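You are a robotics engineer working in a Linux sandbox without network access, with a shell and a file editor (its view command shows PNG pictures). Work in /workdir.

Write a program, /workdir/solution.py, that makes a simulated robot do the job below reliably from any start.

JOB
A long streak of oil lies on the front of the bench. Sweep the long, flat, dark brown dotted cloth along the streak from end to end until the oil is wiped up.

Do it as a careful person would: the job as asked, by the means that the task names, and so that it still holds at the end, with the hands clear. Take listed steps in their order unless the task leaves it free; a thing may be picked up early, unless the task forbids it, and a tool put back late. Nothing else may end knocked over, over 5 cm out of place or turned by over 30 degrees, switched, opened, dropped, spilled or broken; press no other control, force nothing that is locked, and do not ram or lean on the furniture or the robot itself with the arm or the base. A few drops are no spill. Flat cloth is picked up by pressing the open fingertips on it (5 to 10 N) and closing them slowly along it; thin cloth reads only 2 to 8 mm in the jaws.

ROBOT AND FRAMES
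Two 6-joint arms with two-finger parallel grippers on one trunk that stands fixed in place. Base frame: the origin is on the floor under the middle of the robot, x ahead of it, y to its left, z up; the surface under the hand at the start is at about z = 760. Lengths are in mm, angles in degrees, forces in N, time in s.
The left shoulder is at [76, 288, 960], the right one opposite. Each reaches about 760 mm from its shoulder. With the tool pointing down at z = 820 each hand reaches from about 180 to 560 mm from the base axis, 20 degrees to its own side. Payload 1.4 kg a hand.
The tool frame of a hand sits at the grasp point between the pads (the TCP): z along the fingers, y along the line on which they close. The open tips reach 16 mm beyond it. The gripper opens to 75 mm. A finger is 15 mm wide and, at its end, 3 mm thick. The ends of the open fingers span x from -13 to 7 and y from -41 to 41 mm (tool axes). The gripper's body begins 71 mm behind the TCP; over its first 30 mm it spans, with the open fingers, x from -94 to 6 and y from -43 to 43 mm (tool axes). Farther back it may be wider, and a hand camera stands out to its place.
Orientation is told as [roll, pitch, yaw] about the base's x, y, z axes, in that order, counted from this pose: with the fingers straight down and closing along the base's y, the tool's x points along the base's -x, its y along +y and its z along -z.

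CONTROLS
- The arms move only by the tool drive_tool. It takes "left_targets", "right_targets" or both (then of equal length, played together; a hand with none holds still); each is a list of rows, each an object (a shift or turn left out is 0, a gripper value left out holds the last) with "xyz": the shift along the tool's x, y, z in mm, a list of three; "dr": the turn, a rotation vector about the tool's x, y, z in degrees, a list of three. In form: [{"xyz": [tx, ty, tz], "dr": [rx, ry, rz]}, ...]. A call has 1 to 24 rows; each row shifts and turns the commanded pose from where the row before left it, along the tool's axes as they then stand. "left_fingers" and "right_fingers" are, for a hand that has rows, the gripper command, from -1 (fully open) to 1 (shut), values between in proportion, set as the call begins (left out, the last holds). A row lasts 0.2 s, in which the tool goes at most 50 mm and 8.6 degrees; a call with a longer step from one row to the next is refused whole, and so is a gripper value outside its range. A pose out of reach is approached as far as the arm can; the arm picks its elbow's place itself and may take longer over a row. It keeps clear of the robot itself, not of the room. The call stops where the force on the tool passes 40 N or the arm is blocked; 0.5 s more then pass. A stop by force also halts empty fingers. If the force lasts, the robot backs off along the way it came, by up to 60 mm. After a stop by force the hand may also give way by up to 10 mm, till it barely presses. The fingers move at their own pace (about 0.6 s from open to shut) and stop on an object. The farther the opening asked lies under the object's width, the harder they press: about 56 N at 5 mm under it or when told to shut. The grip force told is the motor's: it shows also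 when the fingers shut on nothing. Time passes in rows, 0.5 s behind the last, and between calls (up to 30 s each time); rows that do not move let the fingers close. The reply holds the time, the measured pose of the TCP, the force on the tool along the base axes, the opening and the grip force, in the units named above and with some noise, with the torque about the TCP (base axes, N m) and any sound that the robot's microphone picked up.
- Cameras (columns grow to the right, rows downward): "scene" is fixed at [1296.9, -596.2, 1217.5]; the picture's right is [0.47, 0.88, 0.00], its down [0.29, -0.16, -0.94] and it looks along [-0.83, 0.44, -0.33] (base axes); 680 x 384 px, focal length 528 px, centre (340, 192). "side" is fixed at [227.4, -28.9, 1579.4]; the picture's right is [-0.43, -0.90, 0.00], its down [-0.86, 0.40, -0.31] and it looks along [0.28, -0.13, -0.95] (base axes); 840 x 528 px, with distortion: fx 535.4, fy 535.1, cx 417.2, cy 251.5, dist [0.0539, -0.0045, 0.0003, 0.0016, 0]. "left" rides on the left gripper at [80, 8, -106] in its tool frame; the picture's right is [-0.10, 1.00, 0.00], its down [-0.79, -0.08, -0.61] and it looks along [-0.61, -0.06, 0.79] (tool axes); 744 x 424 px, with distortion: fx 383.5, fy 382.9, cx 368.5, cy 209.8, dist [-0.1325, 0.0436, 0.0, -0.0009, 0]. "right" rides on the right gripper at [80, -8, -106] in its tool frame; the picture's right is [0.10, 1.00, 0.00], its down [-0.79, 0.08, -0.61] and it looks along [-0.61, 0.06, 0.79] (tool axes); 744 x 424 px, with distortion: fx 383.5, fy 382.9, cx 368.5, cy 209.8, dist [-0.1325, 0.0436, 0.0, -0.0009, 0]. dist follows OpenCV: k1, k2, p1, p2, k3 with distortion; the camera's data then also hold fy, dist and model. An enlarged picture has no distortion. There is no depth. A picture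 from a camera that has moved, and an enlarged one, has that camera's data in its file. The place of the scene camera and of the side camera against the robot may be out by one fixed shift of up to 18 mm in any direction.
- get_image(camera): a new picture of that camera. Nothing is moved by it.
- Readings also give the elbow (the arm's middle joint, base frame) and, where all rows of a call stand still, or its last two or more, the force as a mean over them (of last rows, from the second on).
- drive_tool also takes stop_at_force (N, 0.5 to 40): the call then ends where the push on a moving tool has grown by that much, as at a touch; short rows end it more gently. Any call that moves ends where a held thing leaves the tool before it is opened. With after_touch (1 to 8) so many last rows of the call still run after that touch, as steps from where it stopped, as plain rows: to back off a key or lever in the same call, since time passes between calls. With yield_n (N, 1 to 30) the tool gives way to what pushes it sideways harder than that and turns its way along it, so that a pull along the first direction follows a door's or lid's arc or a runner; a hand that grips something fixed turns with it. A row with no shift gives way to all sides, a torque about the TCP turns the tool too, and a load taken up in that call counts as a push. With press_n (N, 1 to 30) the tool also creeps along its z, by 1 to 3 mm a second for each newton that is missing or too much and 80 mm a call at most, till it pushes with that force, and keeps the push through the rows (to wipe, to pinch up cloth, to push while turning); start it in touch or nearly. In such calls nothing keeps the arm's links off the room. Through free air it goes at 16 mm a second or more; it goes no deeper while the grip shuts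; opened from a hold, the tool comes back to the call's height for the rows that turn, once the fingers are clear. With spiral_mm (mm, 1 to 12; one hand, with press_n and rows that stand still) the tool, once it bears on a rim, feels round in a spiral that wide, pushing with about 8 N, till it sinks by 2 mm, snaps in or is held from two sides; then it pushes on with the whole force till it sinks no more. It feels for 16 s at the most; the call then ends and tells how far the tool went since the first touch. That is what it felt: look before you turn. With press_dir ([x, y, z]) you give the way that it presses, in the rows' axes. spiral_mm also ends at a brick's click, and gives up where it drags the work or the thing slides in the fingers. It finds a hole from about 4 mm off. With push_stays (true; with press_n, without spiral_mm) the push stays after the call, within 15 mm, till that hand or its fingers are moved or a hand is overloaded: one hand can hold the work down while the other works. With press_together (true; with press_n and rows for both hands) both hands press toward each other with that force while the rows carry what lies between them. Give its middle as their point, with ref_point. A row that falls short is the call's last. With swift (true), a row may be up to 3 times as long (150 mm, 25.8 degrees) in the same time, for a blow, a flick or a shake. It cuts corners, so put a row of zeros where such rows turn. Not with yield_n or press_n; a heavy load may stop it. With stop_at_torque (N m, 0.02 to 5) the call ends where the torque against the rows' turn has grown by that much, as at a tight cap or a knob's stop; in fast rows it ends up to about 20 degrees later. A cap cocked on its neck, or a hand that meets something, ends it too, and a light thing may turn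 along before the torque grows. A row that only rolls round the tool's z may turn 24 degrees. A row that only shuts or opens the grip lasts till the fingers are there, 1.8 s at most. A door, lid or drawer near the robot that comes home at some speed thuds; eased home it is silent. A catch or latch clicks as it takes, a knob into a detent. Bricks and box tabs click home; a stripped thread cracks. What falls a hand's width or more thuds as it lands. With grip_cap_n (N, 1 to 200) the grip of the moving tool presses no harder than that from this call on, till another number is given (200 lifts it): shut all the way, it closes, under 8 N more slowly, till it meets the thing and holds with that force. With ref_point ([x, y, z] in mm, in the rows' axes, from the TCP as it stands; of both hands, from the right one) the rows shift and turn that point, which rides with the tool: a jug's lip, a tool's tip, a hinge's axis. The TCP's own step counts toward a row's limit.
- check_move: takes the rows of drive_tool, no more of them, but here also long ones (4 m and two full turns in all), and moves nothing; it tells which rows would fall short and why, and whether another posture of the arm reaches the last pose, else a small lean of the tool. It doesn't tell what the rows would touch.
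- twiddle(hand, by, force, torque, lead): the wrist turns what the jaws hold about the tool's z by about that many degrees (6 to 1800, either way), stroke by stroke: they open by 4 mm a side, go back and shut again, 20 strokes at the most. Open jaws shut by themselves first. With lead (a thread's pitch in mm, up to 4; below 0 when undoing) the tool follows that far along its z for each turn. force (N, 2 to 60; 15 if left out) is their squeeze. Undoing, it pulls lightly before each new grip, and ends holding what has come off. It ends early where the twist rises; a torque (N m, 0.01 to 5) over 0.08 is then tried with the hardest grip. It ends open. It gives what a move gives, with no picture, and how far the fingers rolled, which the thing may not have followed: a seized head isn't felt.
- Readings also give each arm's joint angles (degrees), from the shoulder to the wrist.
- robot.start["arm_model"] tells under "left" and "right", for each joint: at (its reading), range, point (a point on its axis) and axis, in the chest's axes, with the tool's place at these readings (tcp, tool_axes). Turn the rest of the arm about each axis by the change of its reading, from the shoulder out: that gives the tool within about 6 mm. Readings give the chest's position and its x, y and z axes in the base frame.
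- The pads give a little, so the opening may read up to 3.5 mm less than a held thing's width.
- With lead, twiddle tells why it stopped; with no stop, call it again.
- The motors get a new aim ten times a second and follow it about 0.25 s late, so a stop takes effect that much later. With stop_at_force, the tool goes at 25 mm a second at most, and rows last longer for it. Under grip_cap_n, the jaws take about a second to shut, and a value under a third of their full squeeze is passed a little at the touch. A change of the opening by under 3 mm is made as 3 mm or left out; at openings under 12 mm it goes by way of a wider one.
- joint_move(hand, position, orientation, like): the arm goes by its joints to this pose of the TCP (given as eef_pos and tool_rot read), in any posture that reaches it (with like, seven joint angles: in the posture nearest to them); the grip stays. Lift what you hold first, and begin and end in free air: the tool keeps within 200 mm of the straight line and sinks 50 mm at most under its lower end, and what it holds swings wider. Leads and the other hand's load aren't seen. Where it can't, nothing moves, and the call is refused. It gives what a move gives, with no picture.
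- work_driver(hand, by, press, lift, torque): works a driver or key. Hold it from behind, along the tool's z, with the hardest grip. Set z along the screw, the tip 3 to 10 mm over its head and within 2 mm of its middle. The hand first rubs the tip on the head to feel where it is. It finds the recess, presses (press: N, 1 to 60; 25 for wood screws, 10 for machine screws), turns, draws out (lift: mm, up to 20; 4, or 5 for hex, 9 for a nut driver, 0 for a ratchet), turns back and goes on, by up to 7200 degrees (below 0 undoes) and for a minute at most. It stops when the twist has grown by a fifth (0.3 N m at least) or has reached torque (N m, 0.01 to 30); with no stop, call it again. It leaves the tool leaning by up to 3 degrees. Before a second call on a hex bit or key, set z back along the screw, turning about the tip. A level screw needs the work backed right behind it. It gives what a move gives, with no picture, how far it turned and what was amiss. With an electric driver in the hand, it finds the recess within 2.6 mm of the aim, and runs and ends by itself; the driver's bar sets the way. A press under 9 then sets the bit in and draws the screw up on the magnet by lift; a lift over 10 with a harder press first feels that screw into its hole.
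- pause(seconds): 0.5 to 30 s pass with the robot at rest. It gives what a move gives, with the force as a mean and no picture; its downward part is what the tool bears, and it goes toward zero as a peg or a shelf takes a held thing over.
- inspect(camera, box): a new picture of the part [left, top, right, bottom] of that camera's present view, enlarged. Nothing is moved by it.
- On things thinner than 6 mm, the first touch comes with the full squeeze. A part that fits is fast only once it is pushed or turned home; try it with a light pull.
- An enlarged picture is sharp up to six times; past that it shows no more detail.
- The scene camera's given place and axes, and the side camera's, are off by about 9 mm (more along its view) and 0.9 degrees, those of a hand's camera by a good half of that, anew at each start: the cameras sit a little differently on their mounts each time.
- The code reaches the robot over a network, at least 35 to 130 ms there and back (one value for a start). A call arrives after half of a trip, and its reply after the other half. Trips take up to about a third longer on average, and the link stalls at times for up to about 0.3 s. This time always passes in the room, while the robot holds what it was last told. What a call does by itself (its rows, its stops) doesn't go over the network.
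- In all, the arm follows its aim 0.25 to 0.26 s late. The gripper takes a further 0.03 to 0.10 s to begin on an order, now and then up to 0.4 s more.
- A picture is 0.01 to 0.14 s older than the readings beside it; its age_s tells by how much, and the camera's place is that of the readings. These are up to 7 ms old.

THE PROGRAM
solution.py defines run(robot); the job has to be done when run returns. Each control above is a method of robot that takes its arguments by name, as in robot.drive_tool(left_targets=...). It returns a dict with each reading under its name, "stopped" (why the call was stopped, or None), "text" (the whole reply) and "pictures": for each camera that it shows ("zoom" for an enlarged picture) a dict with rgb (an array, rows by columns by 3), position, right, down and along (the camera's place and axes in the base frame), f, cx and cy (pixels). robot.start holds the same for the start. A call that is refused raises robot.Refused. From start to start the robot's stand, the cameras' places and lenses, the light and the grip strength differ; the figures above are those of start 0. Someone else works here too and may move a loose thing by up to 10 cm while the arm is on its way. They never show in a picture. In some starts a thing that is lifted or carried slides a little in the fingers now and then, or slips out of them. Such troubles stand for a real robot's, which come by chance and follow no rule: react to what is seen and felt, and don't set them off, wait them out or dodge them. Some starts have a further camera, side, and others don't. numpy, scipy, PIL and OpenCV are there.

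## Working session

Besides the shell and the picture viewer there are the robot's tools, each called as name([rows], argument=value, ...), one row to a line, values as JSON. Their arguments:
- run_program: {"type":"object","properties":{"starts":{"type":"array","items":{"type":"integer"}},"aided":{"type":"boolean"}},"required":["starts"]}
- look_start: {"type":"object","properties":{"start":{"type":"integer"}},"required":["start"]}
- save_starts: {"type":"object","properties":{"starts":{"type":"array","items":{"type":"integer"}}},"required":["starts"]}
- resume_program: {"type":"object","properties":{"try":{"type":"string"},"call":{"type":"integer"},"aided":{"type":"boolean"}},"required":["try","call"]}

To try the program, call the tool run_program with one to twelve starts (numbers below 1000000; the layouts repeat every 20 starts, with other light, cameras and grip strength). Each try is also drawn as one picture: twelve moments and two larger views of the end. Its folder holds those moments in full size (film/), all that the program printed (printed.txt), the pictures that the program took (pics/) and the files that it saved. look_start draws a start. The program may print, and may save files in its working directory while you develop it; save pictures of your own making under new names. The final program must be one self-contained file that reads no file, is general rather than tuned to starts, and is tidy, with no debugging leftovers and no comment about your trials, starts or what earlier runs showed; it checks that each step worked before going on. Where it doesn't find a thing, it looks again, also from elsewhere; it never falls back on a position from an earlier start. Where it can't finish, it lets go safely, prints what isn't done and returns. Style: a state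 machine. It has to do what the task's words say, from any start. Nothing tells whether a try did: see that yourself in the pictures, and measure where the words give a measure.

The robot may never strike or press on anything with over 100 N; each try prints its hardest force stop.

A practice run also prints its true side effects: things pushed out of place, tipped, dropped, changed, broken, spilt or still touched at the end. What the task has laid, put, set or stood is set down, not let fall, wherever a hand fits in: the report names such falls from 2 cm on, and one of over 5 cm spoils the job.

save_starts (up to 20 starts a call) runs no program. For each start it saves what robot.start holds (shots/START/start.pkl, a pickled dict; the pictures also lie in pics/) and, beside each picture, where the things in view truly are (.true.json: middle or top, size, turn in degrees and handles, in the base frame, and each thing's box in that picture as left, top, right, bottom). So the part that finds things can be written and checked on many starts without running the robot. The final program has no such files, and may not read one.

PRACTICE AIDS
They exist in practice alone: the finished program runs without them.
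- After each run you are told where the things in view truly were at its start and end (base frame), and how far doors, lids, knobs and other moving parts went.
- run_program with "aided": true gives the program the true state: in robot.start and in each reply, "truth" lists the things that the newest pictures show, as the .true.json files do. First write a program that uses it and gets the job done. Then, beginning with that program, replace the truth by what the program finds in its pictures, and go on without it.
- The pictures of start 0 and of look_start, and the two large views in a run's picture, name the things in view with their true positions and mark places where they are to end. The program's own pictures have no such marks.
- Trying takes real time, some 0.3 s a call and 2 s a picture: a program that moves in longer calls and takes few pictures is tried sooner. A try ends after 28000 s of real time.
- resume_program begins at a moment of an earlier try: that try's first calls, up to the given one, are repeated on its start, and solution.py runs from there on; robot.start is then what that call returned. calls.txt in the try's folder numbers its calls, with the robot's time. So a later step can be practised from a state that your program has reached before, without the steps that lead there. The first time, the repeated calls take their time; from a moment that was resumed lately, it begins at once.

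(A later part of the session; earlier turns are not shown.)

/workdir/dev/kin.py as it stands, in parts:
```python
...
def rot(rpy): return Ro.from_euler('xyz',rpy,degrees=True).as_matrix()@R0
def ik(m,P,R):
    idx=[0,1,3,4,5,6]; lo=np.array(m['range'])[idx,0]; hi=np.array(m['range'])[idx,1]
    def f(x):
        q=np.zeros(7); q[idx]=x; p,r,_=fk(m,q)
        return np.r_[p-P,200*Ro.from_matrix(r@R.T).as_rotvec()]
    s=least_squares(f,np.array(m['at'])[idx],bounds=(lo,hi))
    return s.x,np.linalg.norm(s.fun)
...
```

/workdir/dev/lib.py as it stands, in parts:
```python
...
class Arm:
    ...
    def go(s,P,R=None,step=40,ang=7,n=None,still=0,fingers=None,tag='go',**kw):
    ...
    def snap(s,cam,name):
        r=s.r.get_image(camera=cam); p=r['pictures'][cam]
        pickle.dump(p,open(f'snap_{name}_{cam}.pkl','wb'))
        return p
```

```bash
cd /workdir; ls runs/002_start0 runs/002_start0/pics | head -80; cat runs/002_start0/printed.txt; cat runs/002_start0/calls.txt | cut -c1-200 | head -60
```

```text
runs/002_start0:
calls.txt
film
film.png
pics
printed.txt
snap_a_right.pkl
snap_b_right.pkl
snap_c_right.pkl
snap_c_scene.pkl
snap_c_side.pkl
snap_d_right.pkl
snap_e_right.pkl
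snap_e_scene.pkl
snap_f_right.pkl
snap_f_scene.pkl
snap_f_side.pkl
snap_g_right.pkl
snap_g_scene.pkl
snap_h_right.pkl
snap_h_scene.pkl
snap_h_side.pkl
snap_i_right.pkl
snap_i_scene.pkl
snap_i_side.pkl
snap_j_right.pkl
snap_j_scene.pkl
snap_j_side.pkl
snap_k_right.pkl
snap_k_scene.pkl
snap_k_side.pkl
solution.py

runs/002_start0/pics:
000_left.json
000_left.png
000_right.json
000_right.png
000_scene.json
000_scene.png
000_side.json
000_side.png
003_right.json
003_right.png
008_right.json
008_right.png
011_right.json
011_right.png
013_side.json
013_side.png
014_scene.json
014_scene.png
016_right.json
016_right.png
019_right.json
019_right.png
020_scene.json
020_scene.png
026_right.json
026_right.png
027_scene.json
027_scene.png
028_side.json
028_side.png
030_right.json
030_right.png
031_scene.json
031_scene.png
033_right.json
033_right.png
034_scene.json
034_scene.png
035_side.json
035_side.png
039_right.json
039_right.png
040_scene.json
040_scene.png
041_side.json
041_side.png
dict_keys(['stopped', 'text', 't', 'left_eef_pos', 'left_tool_rot', 'left_ft_force', 'left_wrist_torque', 'left_grip_width', 'left_finger_force', 'left_joint angles', 'left_elbow', 'right_eef_pos', 'right_tool_rot', 'right_ft_force', 'right_wrist_torque', 'right_grip_width', 'right_finger_force', 'right_joint angles', 'right_elbow', 'chest position', 'chest axes', 'truth', 'pictures', 'arm_model'])
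[{'name': 'dotted arm cloth', 'centre': [660.0, -142.0, 766.0], 'corners': [[721.0, -275.0, 763.0], [693.0, 0.0, 763.0], [597.0, -9.0, 763.0], [625.0, -281.0, 763.0]], 'top_z': 771.0, 'own_corners': [[597.0, -9.0, 763.0], [625.0, -281.0, 763.0], [630.0, -282.0, 769.0], [603.0, -11.0, 769.0]], 'lies_open': 0.53}, {'name': 'bench drawer', 'centre': [458.0, 80.0, 669.0], 'handles': [[302.0, 80.0, 680.0]], 'moves': 'slides', 'axis': [-1.0, 0.0, 0.0], 'now': 0.0, 'shut_open': [0.0, 250.0]}]
left away      t=2.0 cmd=[300. 330. 960.][0. 0. 0.] pos=[302.1, 328.7, 956.9] rot=[0.4, 0.2, 0.3] F=[3.1, -0.4, 0.3] w=75.0 gf=0.0 q=[-5.5, 3.7, 0.0, 106.1, 70.3, 90.4, -5.2] stop=None
      truth [660.0, -142.0, 766.0] [[721.0, -275.0, 763.0], [693.0, 0.0, 763.0], [597.0, -9.0, 763.0], [625.0, -281.0, 763.0]] 771.0 0.53
t: 2.0
left_eef_pos: [302.1, 328.7, 956.9]
left_tool_rot: [0.4, 0.2, 0.3]
left_ft_force: [3.1, -0.4, 0.3]
left_wrist_torque: [0.06, -0.04, 0.04]
left_grip_width: 75.0
left_finger_force: 0.0
left_joint angles: [-5.5, 3.7, 0.0, 106.1, 70.3, 90.4, -5.2]
left_elbow: [97.0, 304.1, 1223.2]
right_eef_pos: [318.5, -232.4, 954.0]
right_tool_rot: [0.3, 0.1, -0.1]
right_ft_force: [0.2, -0.2, -0.7]
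right_wrist_torque: [-0.03, 0.04, 0.02]
right_grip_width: 75.0
right_finger_force: 0.1
right_joint angles: [12.5, 8.6, 0.0, 101.3, 70.1, 89.7, 12.6]
right_elbow: [117.8, -287.0, 1221.0]
left joints allow a turn about the tool's z of: [120.0, -130.0]
chest position: [-0.2, -0.1, 959.9]
chest axes: [[1.0, 0.0, 0.0], [0.0, 1.0, 0.0], [0.0, 0.0, 1.0]]
dict_keys(['stopped', 'text', 't', 'left_eef_pos', 'left_tool_rot', 'left_ft_force', 'left_wrist_torque', 'left_grip_width', 'left_finger_force', 'left_joint angles', 'left_elbow', 'right_eef_pos', 'right_tool_rot', 'right_ft_force', 'right_wrist_torque', 'right_grip_width', 'right_finger_force', 'right_joint angles', 'right_elbow', "left joints allow a turn about the tool's z of", 'chest position', 'chest axes', 'truth', 'pictures']) dict_keys([])
look           t=3.8 cmd=[ 470. -142.  900.][  0. -15.   0.] pos=[468.9, -143.8, 902.2] rot=[0.2, -14.9, 0.0] F=[-0.1, -1.7, -0.3] w=75.0 gf=0.1 q=[20.8, 34.3, 0.0, 76.7, 54.9, 95.1, 20.2] stop=None
      truth [660.0, -142.0, 766.0] [[721.0, -275.0, 763.0], [693.0, 0.0, 763.0], [597.0, -9.0, 763.0], [625.0, -281.0, 763.0]] 771.0 0.53
still          t=5.2 cmd=[ 470. -142.  900.][  0. -15.   0.] pos=[469.2, -143.6, 902.1] rot=[0.2, -15.0, 0.0] F=[-2.9, -2.2, 0.0] w=75.0 gf=0.1 q=[20.8, 34.4, 0.0, 76.7, 54.8, 95.1, 20.1] stop=None
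      truth [660.0, -142.0, 766.0] [[721.0, -275.0, 763.0], [693.0, 0.0, 763.0], [597.0, -9.0, 763.0], [625.0, -281.0, 763.0]] 771.0 0.53
still          t=6.5 cmd=[ 470. -142.  900.][  0. -15.   0.] pos=[469.2, -143.5, 902.1] rot=[0.2, -15.0, 0.1] F=[-2.8, -2.2, 0.5] w=75.0 gf=0.2 q=[20.9, 34.4, 0.0, 76.7, 54.8, 95.1, 20.1] stop=None
      truth [660.0, -142.0, 766.0] [[721.0, -275.0, 763.0], [693.0, 0.0, 763.0], [597.0, -9.0, 763.0], [625.0, -281.0, 763.0]] 771.0 0.53
look2          t=7.7 cmd=[ 580. -142.  860.][  0. -35.   0.] pos=[580.2, -139.8, 862.3] rot=[0.2, -34.8, -0.1] F=[2.5, 1.7, 0.6] w=75.0 gf=0.1 q=[19.1, 44.1, 0.0, 74.4, 28.2, 100.6, 16.0] stop=None
      truth [660.0, -142.0, 766.0] [[721.0, -275.0, 763.0], [693.0, 0.0, 763.0], [597.0, -9.0, 763.0], [625.0, -281.0, 763.0]] 771.0 0.53
above          t=8.9 cmd=[ 640. -142.  820.][  0. -38.   0.] pos=[637.4, -139.2, 823.6] rot=[-0.1, -37.8, 0.1] F=[-13.1, -3.9, 1.1] w=75.0 gf=0.1 q=[17.5, 58.5, 0.0, 58.2, 26.8, 100.7, 14.0] stop=None
      truth [660.0, -142.0, 766.0] [[721.0, -275.0, 763.0], [693.0, 0.0, 763.0], [597.0, -9.0, 763.0], [625.0, -281.0, 763.0]] 771.0 0.53
still          t=10.2 cmd=[ 640. -142.  820.][  0. -38.   0.] pos=[637.6, -139.4, 823.7] rot=[-0.1, -37.8, 0.0] F=[-7.1, -2.2, -0.2] w=75.0 gf=0.1 q=[17.5, 58.5, 0.0, 58.2, 26.8, 100.7, 13.9] stop=None
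      truth [660.0, -142.0, 766.0] [[721.0, -275.0, 763.0], [693.0, 0.0, 763.0], [597.0, -9.0, 763.0], [625.0, -281.0, 763.0]] 771.0 0.53
near           t=12.7 cmd=[ 640. -142.  795.][  0. -38.   0.] pos=[641.8, -138.4, 805.5] rot=[0.2, -38.6, -0.1] F=[-1.0, -0.6, 1.3] w=75.0 gf=0.1 q=[17.4, 60.4, 0.0, 59.1, 23.1, 100.7, 13.9] stop=None
      truth [660.0, -142.0, 766.0] [[721.0, -275.0, 763.0], [693.0, 0.0, 763.0], [597.0, -9.0, 763.0], [625.0, -281.0, 763.0]] 771.0 0.53
press          t=15.9 cmd=[ 640. -142.  795.][  0. -38.   0.] pos=[648.7, -136.9, 779.0] rot=[0.8, -40.3, -0.5] F=[-2.3, -0.1, 3.6] w=75.0 gf=0.1 q=[17.4, 63.3, 0.0, 60.5, 17.1, 100.7, 13.8] stop=None
      truth [664.0, -140.0, 765.0] [[723.0, -274.0, 763.0], [698.0, 1.0, 763.0], [602.0, -8.0, 763.0], [627.0, -278.0, 763.0]] 771.0 0.53
t: 15.9
left_eef_pos: [301.9, 328.7, 957.0]
left_tool_rot: [0.4, 0.1, 0.3]
left_ft_force: [2.0, -0.6, -0.1]
left_mean force: [2.25, 0.07, -0.03]
left_wrist_torque: [0.09, -0.03, 0.01]
left_grip_width: 75.0
left_finger_force: 0.1
left_joint angles: [-5.5, 3.7, 0.0, 106.1, 70.3, 90.4, -5.2]
left_elbow: [97.0, 304.1, 1223.2]
right_eef_pos: [648.7, -136.9, 779.0]
right_tool_rot: [0.8, -40.3, -0.5]
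right_ft_force: [-2.3, -0.1, 3.6]
right_mean force: [-2.04, -0.22, 3.61]
right_wrist_torque: [0.04, 0.05, 0.0]
right_grip_width: 75.0
right_finger_force: 0.1
right_joint angles: [17.4, 63.3, 0.0, 60.5, 17.1, 100.7, 13.8]
right_elbow: [304.0, -222.9, 1078.9]
right joints allow a turn about the tool's z of: [100.0, -130.0]
chest position: [-0.3, -0.1, 959.9]
chest axes: [[1.0, 0.0, 0.0001], [0.0, 1.0, 0.0], [-0.0001, 0.0, 1.0]]
close          t=18.2 cmd=[ 640. -142.  795.][  0. -38.   0.] pos=[656.2, -134.9, 777.7] rot=[1.6, -42.3, -1.0] F=[-1.4, 0.0, 4.9] w=55.1 gf=0.1 q=[17.4, 63.9, 0.0, 60.8, 14.1, 100.7, 13.8] stop=None
      truth [668.0, -139.0, 767.0] [[716.0, -272.0, 763.0], [695.0, -1.0, 763.0], [601.0, -22.0, 763.0], [621.0, -262.0, 763.0]] 792.0 0.5
close          t=20.4 cmd=[ 640. -142.  795.][  0. -38.   0.] pos=[662.5, -134.3, 777.2] rot=[2.1, -44.0, -1.7] F=[-1.7, 1.0, 5.4] w=38.1 gf=0.1 q=[17.4, 64.5, 0.0, 60.8, 11.8, 101.0, 13.8] stop=None
      truth [671.0, -138.0, 767.0] [[710.0, -268.0, 763.0], [691.0, -6.0, 763.0], [600.0, -37.0, 763.0], [617.0, -246.0, 763.0]] 796.0 0.47
close          t=21.8 cmd=[ 640. -142.  795.][  0. -38.   0.] pos=[666.0, -133.7, 776.3] rot=[2.0, -44.5, -1.6] F=[-6.8, -2.5, 7.5] w=18.7 gf=2.0 q=[17.3, 65.2, 0.0, 59.7, 11.7, 101.2, 13.7] stop=None
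      truth [674.0, -138.0, 768.0] [[708.0, -262.0, 763.0], [694.0, -16.0, 763.0], [604.0, -46.0, 763.0], [616.0, -234.0, 763.0]] 798.0 0.43
close          t=23.7 cmd=[ 640. -142.  795.][  0. -38.   0.] pos=[670.5, -133.4, 776.7] rot=[2.2, -45.9, -1.7] F=[-3.0, -1.1, 8.4] w=8.2 gf=52.8 q=[17.3, 65.4, 0.0, 60.1, 9.7, 101.4, 13.4] stop=None
      truth [676.0, -136.0, 769.0] [[705.0, -256.0, 763.0], [695.0, -20.0, 763.0], [607.0, -50.0, 763.0], [615.0, -224.0, 763.0]] 800.0 0.4
t: 23.7
left_eef_pos: [301.8, 328.7, 957.1]
left_tool_rot: [0.4, 0.1, 0.3]
left_ft_force: [3.0, 0.4, 0.7]
left_mean force: [2.03, -0.15, -0.1]
left_wrist_torque: [0.07, -0.02, 0.01]
left_grip_width: 75.0
left_finger_force: 0.1
left_joint angles: [-5.5, 3.6, 0.0, 106.1, 70.3, 90.4, -5.2]
left_elbow: [97.0, 304.1, 1223.2]
right_eef_pos: [670.5, -133.4, 776.7]
right_tool_rot: [2.2, -45.9, -1.7]
right_ft_force: [-3.0, -1.1, 8.4]
right_mean force: [-3.1, -0.38, 8.0]
right_wrist_torque: [0.0, 0.04, -0.02]
right_grip_width: 8.2
right_finger_force: 52.8
right_joint angles: [17.3, 65.4, 0.0, 60.1, 9.7, 101.4, 13.4]
right_elbow: [307.9, -222.1, 1070.0]
right joints allow a turn about the tool's z of: [100.0, -130.0]
chest position: [-0.4, -0.1, 959.9]
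chest axes: [[1.0, 0.0, 0.0002], [0.0, 1.0, 0.0], [-0.0002, 0.0, 1.0]]
lift           t=25.8 cmd=[ 670.5 -133.4  791.7][  2.2 -45.9  -1.7] pos=[670.2, -133.8, 777.9] rot=[2.0, -45.5, -1.6] F=[-4.0, -0.4, 4.9] w=8.2 gf=53.2 q=[17.3, 65.4, 0.0, 59.5, 10.7, 101.4, 13.4] stop=None
      truth [676.0, -137.0, 769.0] [[705.0, -256.0, 763.0], [695.0, -20.0, 763.0], [607.0, -50.0, 763.0], [615.0, -224.0, 763.0]] 801.0 0.4
drag           t=29.8 cmd=[ 460.  -142.   791.7][  2.2 -45.9  -1.7] pos=[451.7, -144.8, 779.7] rot=[2.0, -41.5, -1.5] F=[4.0, 1.7, -0.2] w=8.2 gf=52.0 q=[25.7, 29.1, 0.0, 127.0, -15.1, 105.8, 20.8] stop=None
      truth [473.0, -148.0, 769.0] [[528.0, -251.0, 763.0], [519.0, -50.0, 764.0], [426.0, -41.0, 763.0], [432.0, -253.0, 763.0]] 804.0 0.38
press          t=32.9 cmd=[ 460.  -142.   791.7][  2.2 -45.9  -1.7] pos=[454.3, -144.0, 777.2] rot=[2.3, -42.6, -1.8] F=[-1.2, -0.6, 9.0] w=8.2 gf=52.5 q=[25.8, 29.9, 0.0, 127.5, -17.4, 106.2, 20.8] stop=None
      truth [474.0, -148.0, 769.0] [[526.0, -252.0, 763.0], [519.0, -48.0, 764.0], [426.0, -41.0, 763.0], [431.0, -252.0, 763.0]] 802.0 0.38
wipe           t=37.4 cmd=[460.  130.  791.7][  2.2 -45.9  -1.7] pos=[457.8, 118.3, 779.3] rot=[0.7, -43.5, -2.4] F=[-3.8, -10.1, 8.7] w=8.2 gf=52.5 q=[53.1, 62.0, 0.0, 62.5, 26.7, 124.1, 46.2] stop=None
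      truth [470.0, 105.0, 770.0] [[504.0, -5.0, 763.0], [484.0, 196.0, 763.0], [406.0, 152.0, 763.0], [412.0, 20.0, 763.0]] 801.0 0.33
wipe           t=42.3 cmd=[ 460.  -250.   791.7][  2.2 -45.9  -1.7] pos=[499.0, -222.6, 772.0] rot=[11.0, -53.6, -5.2] F=[1.1, 6.8, 7.5] w=8.0 gf=52.0 q=[9.5, 34.8, 0.0, 134.3, -43.4, 90.9, 8.6] stop=None
      truth [519.0, -217.0, 769.0] [[578.0, -319.0, 763.0], [542.0, -105.0, 766.0], [453.0, -125.0, 763.0], [483.0, -320.0, 763.0]] 796.0 0.38
open           t=45.5 cmd=[ 499.  -222.6  772. ][ 11.  -53.6  -5.2] pos=[507.1, -222.5, 781.1] rot=[9.7, -56.7, -2.6] F=[0.4, 0.5, -0.5] w=74.5 gf=0.1 q=[9.3, 34.6, 0.0, 134.4, -46.3, 90.3, 6.5] stop=stopped in row 4 (right hand): the arm was blocked; the commanded pose is now the measured one
      truth [523.0, -232.0, 769.0] [[591.0, -348.0, 763.0], [541.0, -104.0, 764.0], [453.0, -126.0, 763.0], [497.0, -359.0, 763.0]] 791.0 0.46
up             t=47.6 cmd=[ 469.  -222.6  892. ][ 11.  -53.6  -5.2] pos=[464.9, -225.9, 886.2] rot=[7.3, -53.6, -1.3] F=[0.0, -1.7, -2.8] w=74.5 gf=0.0 q=[10.5, 6.0, 0.0, 136.9, -16.8, 92.2, 7.0] stop=None
      truth [522.0, -232.0, 769.0] [[592.0, -348.0, 763.0], [541.0, -104.0, 764.0], [453.0, -126.0, 763.0], [497.0, -360.0, 763.0]] 793.0 0.46
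1 2.0 s drive_tool
2 3.8 s drive_tool
3 4.0 s get_image
4 5.2 s drive_tool
5 6.5 s drive_tool
6 7.7 s drive_tool
7 7.9 s get_image
8 8.9 s drive_tool
9 10.2 s drive_tool
10 10.3 s get_image
11 10.5 s get_image
12 10.6 s get_image
13 12.7 s drive_tool
14 12.8 s get_image
15 15.9 s drive_tool
16 16.1 s get_image
17 16.2 s get_image
18 18.2 s drive_tool
19 20.4 s drive_tool
20 21.8 s drive_tool
21 23.7 s drive_tool
22 23.8 s get_image
23 24.0 s get_image
24 24.1 s get_image
25 25.8 s drive_tool
26 25.9 s get_image
27 26.1 s get_image
28 29.8 s drive_tool
29 29.9 s get_image
30 30.1 s get_image
31 30.2 s get_image
32 32.9 s drive_tool
33 37.4 s drive_tool
34 37.5 s get_image
35 37.7 s get_image
36 37.8 s get_image
37 42.3 s drive_tool
38 42.4 s get_image
39 42.6 s get_image
40 42.8 s get_image
41 45.5 s drive_tool
42 47.6 s drive_tool
43 47.7 s get_image
44 47.9 s get_image
45 48.1 s get_image
```

View /workdir/runs/002_start0/film.png

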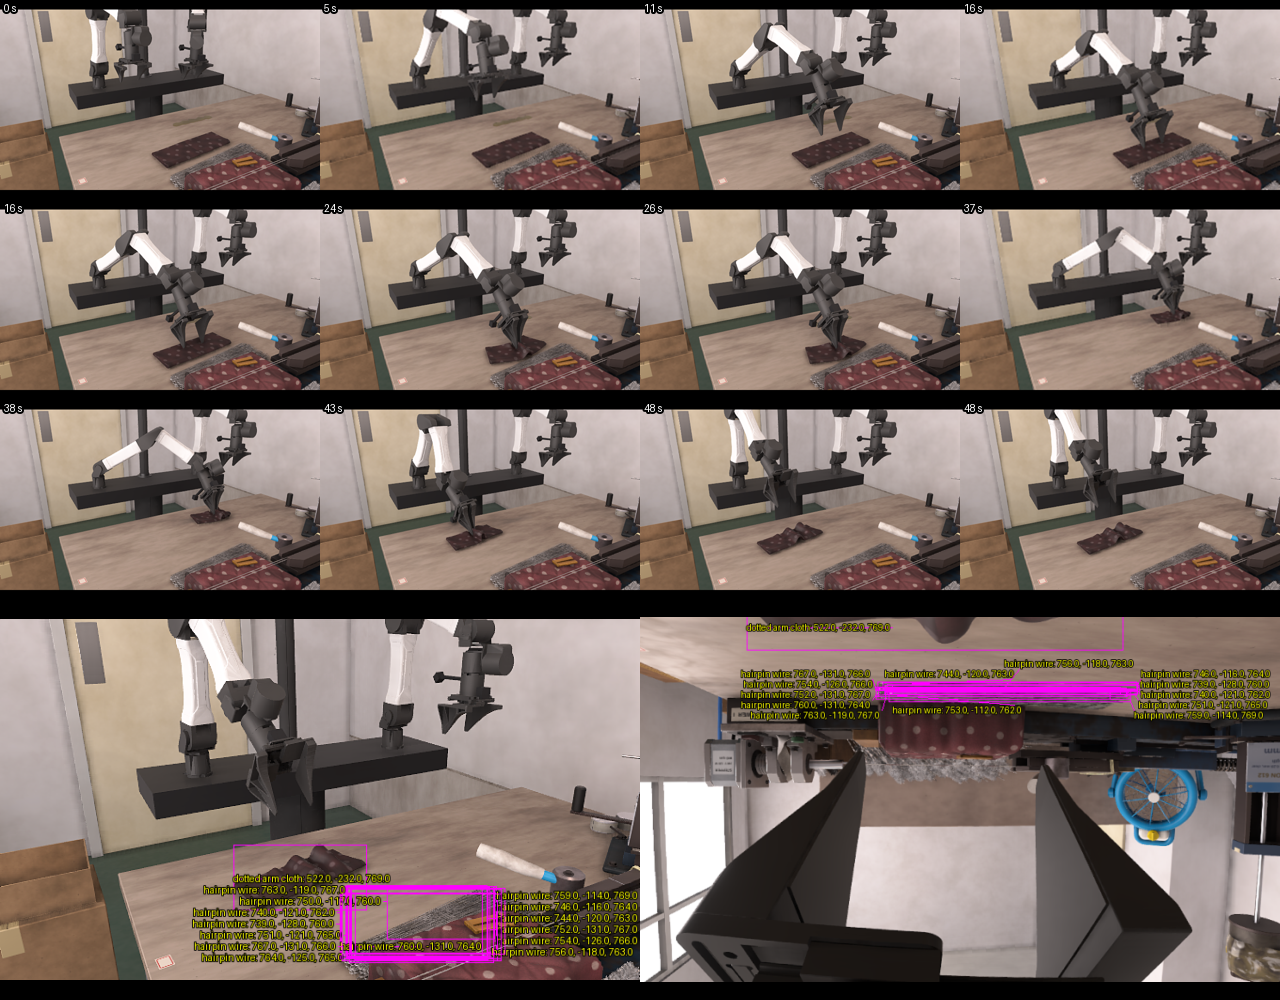

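```bash
cd /workdir; cat > dev/sheet.py <<'E'
import sys,glob,pickle,cv2,numpy as np,os
d=sys.argv[1]; pat=sys.argv[2] if len(sys.argv)>2 else '*'; cols=int(sys.argv[3]) if len(sys.argv)>3 else 3
W=1920//cols; H=int(W*0.6)
ims=[]
for f in sorted(glob.glob(f'{d}/snap_{pat}.pkl')):
    p=pickle.load(open(f,'rb')); im=cv2.resize(p['rgb'][:,:,::-1],(W,H),interpolation=cv2.INTER_AREA)
    cv2.putText(im,os.path.basename(f)[5:-4],(5,22),0,0.8,(0,255,255),2); ims.append(im)
while len(ims)%cols: ims.append(np.zeros_like(ims[0]))
cv2.imwrite('dev/sheet.png',np.vstack([np.hstack(ims[i:i+cols]) for i in range(0,len(ims),cols)]))
E
python3 dev/sheet.py runs/002_start0 '*_right' 3; cp dev/sheet.png dev/s1.png;  python3 dev/sheet.py runs/002_start0 '[fhijk]_s*' 3
```

```text
(no output)
```

View /workdir/dev/s1.png

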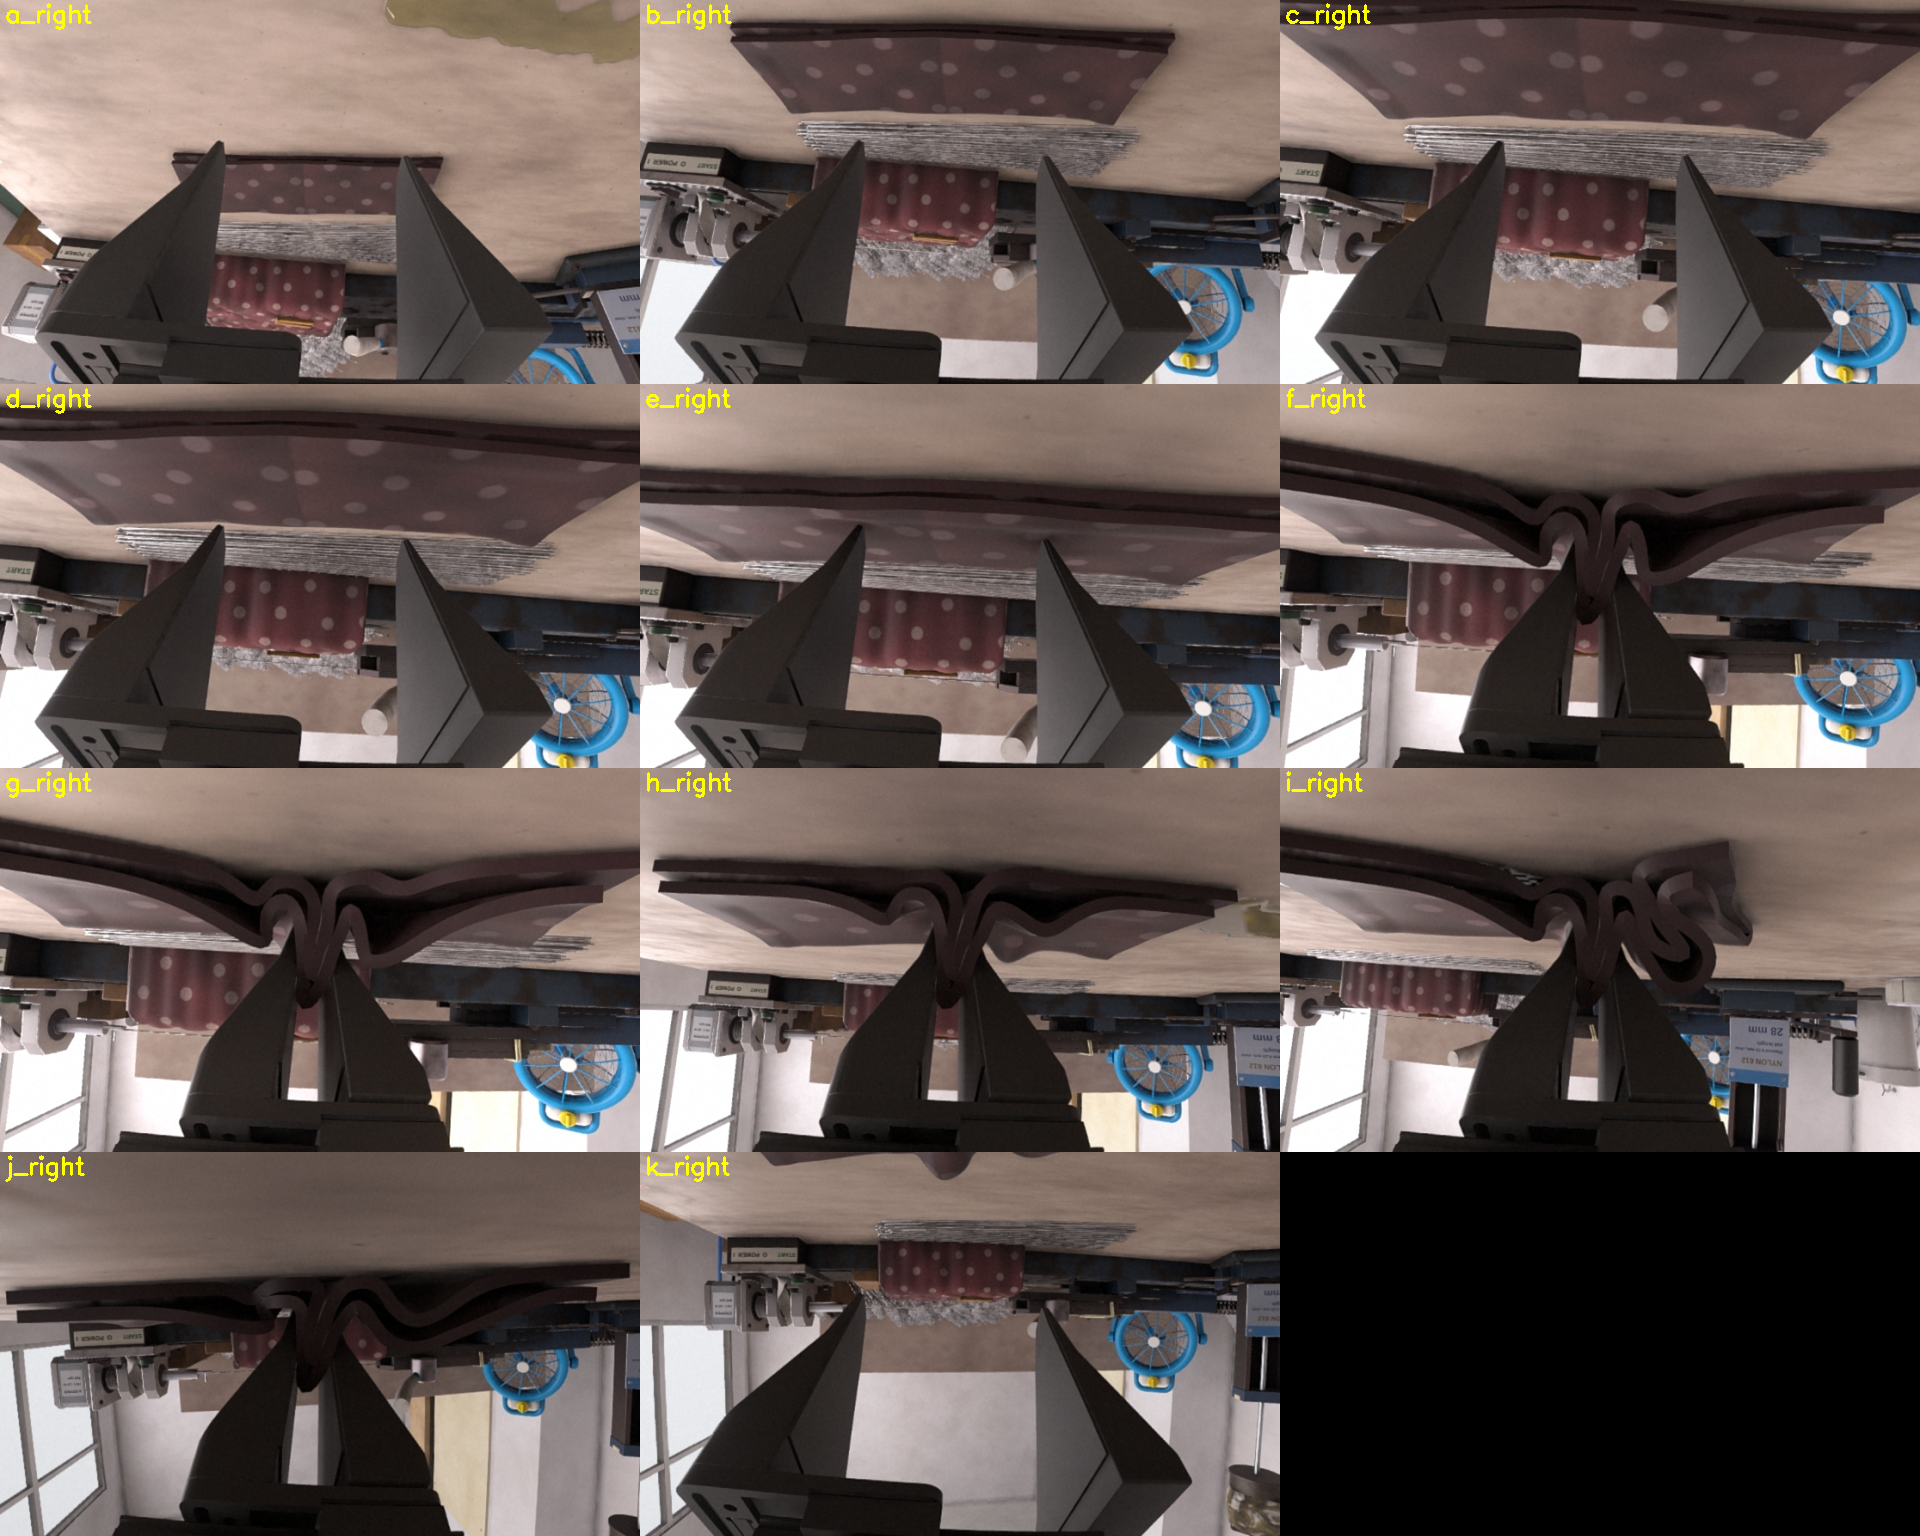

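View /workdir/dev/sheet.png

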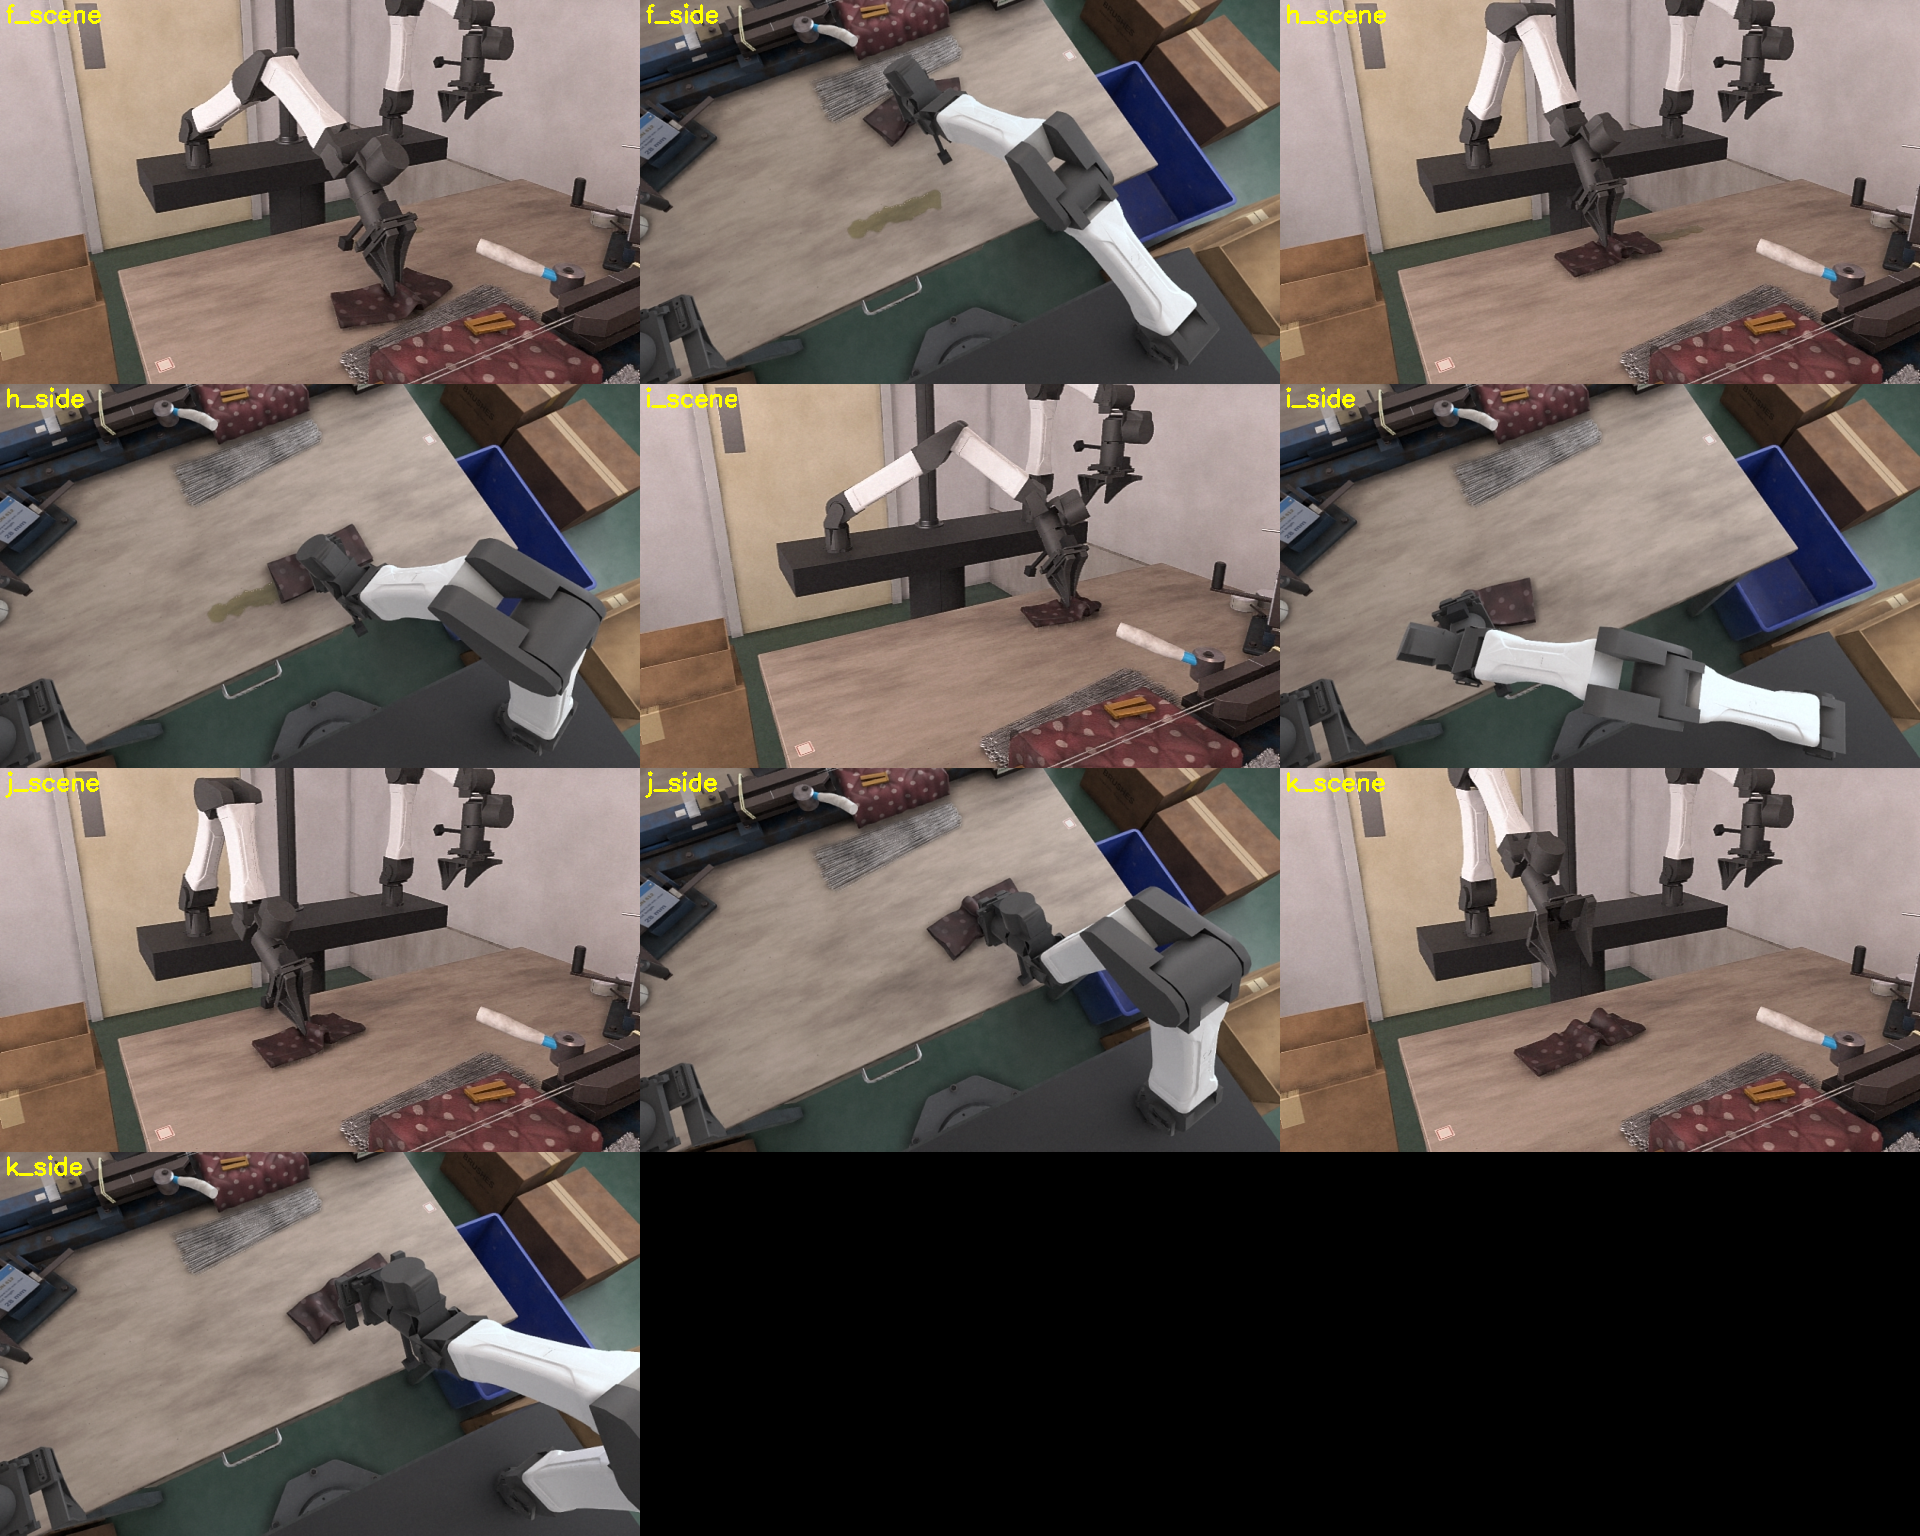

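```bash
cd /workdir; cat > dev/k2.py <<'E'
import sys; sys.path.insert(0,'dev')
from kin import *
s=pickle.load(open('shots/0/start.pkl','rb')); m=s['arm_model']['right']
np.set_printoptions(precision=0,suppress=True)
def leanrot(lean,az,yaw):
    ax=np.array([np.sin(np.radians(az)),-np.cos(np.radians(az)),0])
    return Ro.from_rotvec(ax*np.radians(lean)).as_matrix()@rot([0,0,yaw])
for T,yaw in [((645,-142,768),6),((645,-92,768),6),((595,-92,768),6),((645,0,768),6),((645,0,768),25),((645,-240,768),6),((460,-150,768),0),((460,0,768),0),((460,130,768),0),((460,180,768),0),((410,180,768),0),((460,180,768),-30),((460,180,768),20)]:
    az=np.degrees(np.arctan2(T[1]+300,T[0]-60)) if T[0]<500 else yaw
    for lean in range(0,55,2):
        R=leanrot(lean,az,yaw); P=np.array(T)-16*R[:,2]
        x,e=ik(m,P,R)
        if e<1 and x[2]>42:
            cam=P+R@[80,-8,-106]
            print(T,yaw,'lean',lean,x,'cam h',round(cam[2]-760)); break
E
python3 dev/k2.py
```

```text
(645, -142, 768) 6 lean 30 [16. 70. 43. 38. 95.  9.] cam h 74
(645, -92, 768) 6 lean 34 [21. 70. 43. 33. 98. 13.] cam h 64
(595, -92, 768) 6 lean 24 [22. 67. 46. 44. 97. 15.] cam h 87
(645, 0, 768) 6 lean 46 [ 31.  71.  47.  18. 108.  18.] cam h 35
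(645, 0, 768) 25 lean 42 [27. 73. 43. 23. 92.  2.] cam h 45
(645, -240, 768) 6 lean 26 [ 6. 69. 44. 42. 90. -0.] cam h 83
(460, -150, 768) 0 lean 0 [19. 54. 71. 55. 90. 19.] cam h 130
(460, 0, 768) 0 lean 6 [34. 66. 48. 60. 90. 34.] cam h 122
(460, 130, 768) 0 lean 24 [44. 67. 47. 41. 89. 44.] cam h 95
(460, 180, 768) 0 lean 32 [47. 69. 46. 32. 88. 47.] cam h 81
(410, 180, 768) 0 lean 24 [50. 69. 45. 43. 88. 50.] cam h 98
(460, 180, 768) -30 lean 28 [46. 69. 47. 36. 88. 76.] cam h 106
(460, 180, 768) 20 lean 34 [48. 69. 47. 30. 89. 28.] cam h 68
```

```bash
cd /workdir; cat >> dev/lib.py <<'E'
def leanrot(lean,az,yaw):
    ax=np.array([np.sin(np.radians(az)),-np.cos(np.radians(az)),0])
    return Ro.from_rotvec(ax*np.radians(lean)).as_matrix()@rot([0,0,yaw])
def tip(T,R): return np.array(T,float)-16*R[:,2]
E
cat > dev/e2.py <<'E'
def run(robot):
    a=Arm(robot,'right'); l=Arm(robot,'left')
    l.go([300,330,960],rot([0,0,0]),tag='left away')
    a.last=l.last
    a.go([480,-142,980],leanrot(20,0,0),tag='look')
    a.snap('right','a');a.snap('side','a');a.snap('scene','a')
    R=leanrot(30,6,6)
    a.go(tip([635,-142,830],R),R,tag='above',still=1)
    a.snap('right','b')
    for z in [800,785,775,765,755,745,735,725]:
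        a.go(tip([635,-142,z],R),R,tag='down',step=8,still=2)
        print('     torque',a.last['right_wrist_torque'],a.last['right_mean force'])
    a.snap('right','c');a.snap('scene','c')
    for g in [-0.6,-0.2,0.2,0.6,1]:
        a.go(a.P,n=2,fingers=g,tag='close')
    a.snap('right','d');a.snap('scene','d')
    for z in [745,765,785]:
        a.go(tip([635,-142,z],R),R,tag='up',step=8,still=2)
    R=leanrot(15,10,0)
    a.go(tip([460,-230,782],R),R,step=15,tag='drag')
    a.snap('right','e');a.snap('scene','e');a.snap('side','e')
    R=leanrot(15,30,0)
    a.go(tip([460,-20,782],R),R,step=15,tag='wipe light')
    a.snap('right','f');a.snap('scene','f');a.snap('side','f')
    R=leanrot(15,10,0)
    a.go(tip([460,-230,782],R),R,step=15,tag='wipe back')
    a.snap('right','g');a.snap('scene','g');a.snap('side','g')
    for z in [770,760,750]:
        a.go(tip([460,-230,z],R),R,tag='down',step=8,still=2)
    R=leanrot(15,30,0)
    a.go(tip([460,-20,750],R),R,step=15,tag='wipe')
    R=leanrot(15,10,0)
    a.go(tip([460,-230,750],R),R,step=15,tag='wipe back')
    a.snap('right','h');a.snap('scene','h');a.snap('side','h')
    a.go(tip([460,-230,775],R),R,step=15,tag='relax')
    a.go(a.P,n=4,fingers=-1,tag='open')
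    a.go(a.P+[-30,0,120],step=20,tag='up')
    a.snap('scene','k');a.snap('side','k')
E
cat dev/lib.py dev/e2.py > solution.py
```

```text
(no output)
```

run_program(starts=[0], aided=true)

```text
start 0: the program ran to its end; ended at 61 s after 52 calls; force stops 0; side effects: none; picture: runs/003_start0/film.png
truly, at the start (base frame, mm): dotted arm cloth middle [660.0, -142.0, 766.0], its own corners [[597.0, -9.0, 763.0], [625.0, -281.0, 763.0], [630.0, -282.0, 769.0], [603.0, -11.0, 769.0]], 53% lying open; bench drawer middle [458.0, 80.0, 669.0], slid to 0.0 (shut 0.0, open 250.0)
truly, at the end (base frame, mm): dotted arm cloth middle [467.0, -225.0, 769.0], its own corners [[387.0, -140.0, 763.0], [412.0, -328.0, 763.0], [416.0, -330.0, 769.0], [395.0, -149.0, 769.0]], 46% lying open; hairpin wire middle [739.0, -128.0, 760.0], turned -81.0 degrees; hairpin wire middle [740.0, -121.0, 762.0], turned -83.0 degrees; hairpin wire middle [744.0, -120.0, 763.0], turned -81.0 degrees; hairpin wire middle [752.0, -131.0, 767.0], turned -82.0 degrees; hairpin wire middle [746.0, -116.0, 764.0], turned -84.0 degrees; hairpin wire middle [751.0, -121.0, 765.0], turned -82.0 degrees; hairpin wire middle [754.0, -126.0, 766.0], turned -85.0 degrees; hairpin wire middle [750.0, -117.0, 760.0], turned -82.0 degrees; hairpin wire middle [753.0, -112.0, 762.0], turned -85.0 degrees; hairpin wire middle [760.0, -131.0, 764.0], turned -85.0 degrees; hairpin wire middle [756.0, -118.0, 763.0], turned -82.0 degrees; hairpin wire middle [759.0, -114.0, 769.0], turned -85.0 degrees; hairpin wire middle [764.0, -125.0, 765.0], turned -83.0 degrees; hairpin wire middle [763.0, -119.0, 767.0], turned -83.0 degrees; hairpin wire middle [767.0, -131.0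, 766.0], turned -86.0 degrees
truly, parts that move: bench drawer slides from 0 (shut) to 250 (open) mm: 0 at the start, 0 to 0 on the way, 0 at the end; black feeder lever turns from 0 (shut) to 8 (open) degrees: -0 at the start, -0 to -0 on the way, -0 at the end
0], [449.0, -100.0, 763.0], [376.0, -161.0, 763.0], [401.0, -315.0, 763.0]] 809.0 0.44
down           t=46.6 cmd=[ 455.9 -230.7  775.5][  2.7 -14.8  -0.3] pos=[459.2, -226.1, 785.0] rot=[3.3, -15.7, 0.3] F=[-0.1, 1.5, 2.7] w=8.3 gf=50.2 q=[9.2, 36.1, 0.0, 102.9, 25.0, 89.2, 8.6] stop=None
      truth [461.0, -225.0, 768.0] [[492.0, -345.0, 763.0], [449.0, -100.0, 763.0], [376.0, -161.0, 763.0], [401.0, -315.0, 763.0]] 802.0 0.44
down           t=48.1 cmd=[ 455.9 -230.7  765.5][  2.7 -14.8  -0.3] pos=[460.0, -226.1, 781.6] rot=[3.3, -15.8, 0.2] F=[-2.9, 1.0, 6.8] w=8.3 gf=50.2 q=[9.2, 36.6, 0.0, 103.0, 24.4, 89.2, 8.6] stop=None
      truth [461.0, -225.0, 767.0] [[492.0, -346.0, 763.0], [449.0, -100.0, 763.0], [376.0, -161.0, 763.0], [401.0, -315.0, 763.0]] 799.0 0.44
wipe           t=51.5 cmd=[456.4 -22.1 765.5][  7.6 -13.   -0.9] pos=[469.4, -29.6, 782.6] rot=[6.8, -15.9, -0.5] F=[-1.6, -4.3, 6.1] w=8.3 gf=49.9 q=[31.7, 50.9, 0.0, 76.8, 35.2, 92.6, 30.8] stop=None
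      truth [468.0, -41.0, 768.0] [[536.0, -18.0, 763.0], [446.0, 58.0, 763.0], [407.0, -118.0, 763.0], [494.0, -158.0, 763.0]] 799.0 0.4
wipe back      t=55.0 cmd=[ 455.9 -230.7  765.5][  2.7 -14.8  -0.3] pos=[474.2, -212.2, 780.8] rot=[6.2, -18.9, -0.2] F=[4.5, 4.1, 5.2] w=8.2 gf=50.4 q=[9.9, 37.3, 0.0, 102.7, 20.4, 87.1, 9.5] stop=None
      truth [478.0, -209.0, 767.0] [[515.0, -330.0, 763.0], [466.0, -82.0, 763.0], [393.0, -142.0, 763.0], [423.0, -304.0, 763.0]] 798.0 0.44
relax          t=56.6 cmd=[ 455.9 -230.7  790.5][  2.7 -14.8  -0.3] pos=[457.0, -222.4, 787.7] rot=[4.2, -15.2, 0.0] F=[5.5, 1.2, -1.7] w=8.2 gf=49.8 q=[9.4, 35.8, 0.0, 102.8, 25.8, 88.3, 9.1] stop=None
      truth [467.0, -221.0, 768.0] [[506.0, -340.0, 763.0], [470.0, -95.0, 763.0], [388.0, -140.0, 763.0], [413.0, -320.0, 763.0]] 804.0 0.44
open           t=58.9 cmd=[ 455.9 -230.7  790.5][  2.7 -14.8  -0.3] pos=[457.3, -220.9, 787.3] rot=[4.7, -15.2, 0.0] F=[0.0, -0.4, 0.1] w=74.6 gf=0.0 q=[9.4, 35.8, 0.0, 102.7, 25.7, 87.8, 9.1] stop=None
      truth [467.0, -224.0, 769.0] [[505.0, -347.0, 763.0], [470.0, -94.0, 763.0], [387.0, -140.0, 763.0], [412.0, -325.0, 763.0]] 810.0 0.45
up             t=61.0 cmd=[ 425.9 -230.7  910.5][  2.7 -14.8  -0.3] pos=[424.5, -229.9, 903.5] rot=[2.8, -14.0, -0.3] F=[0.4, -0.3, -4.6] w=74.6 gf=0.1 q=[9.6, 19.8, 0.0, 98.1, 47.9, 89.7, 9.7] stop=None
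      truth [467.0, -225.0, 769.0] [[505.0, -349.0, 763.0], [470.0, -94.0, 763.0], [387.0, -140.0, 763.0], [412.0, -328.0, 763.0]] 809.0 0.46
```

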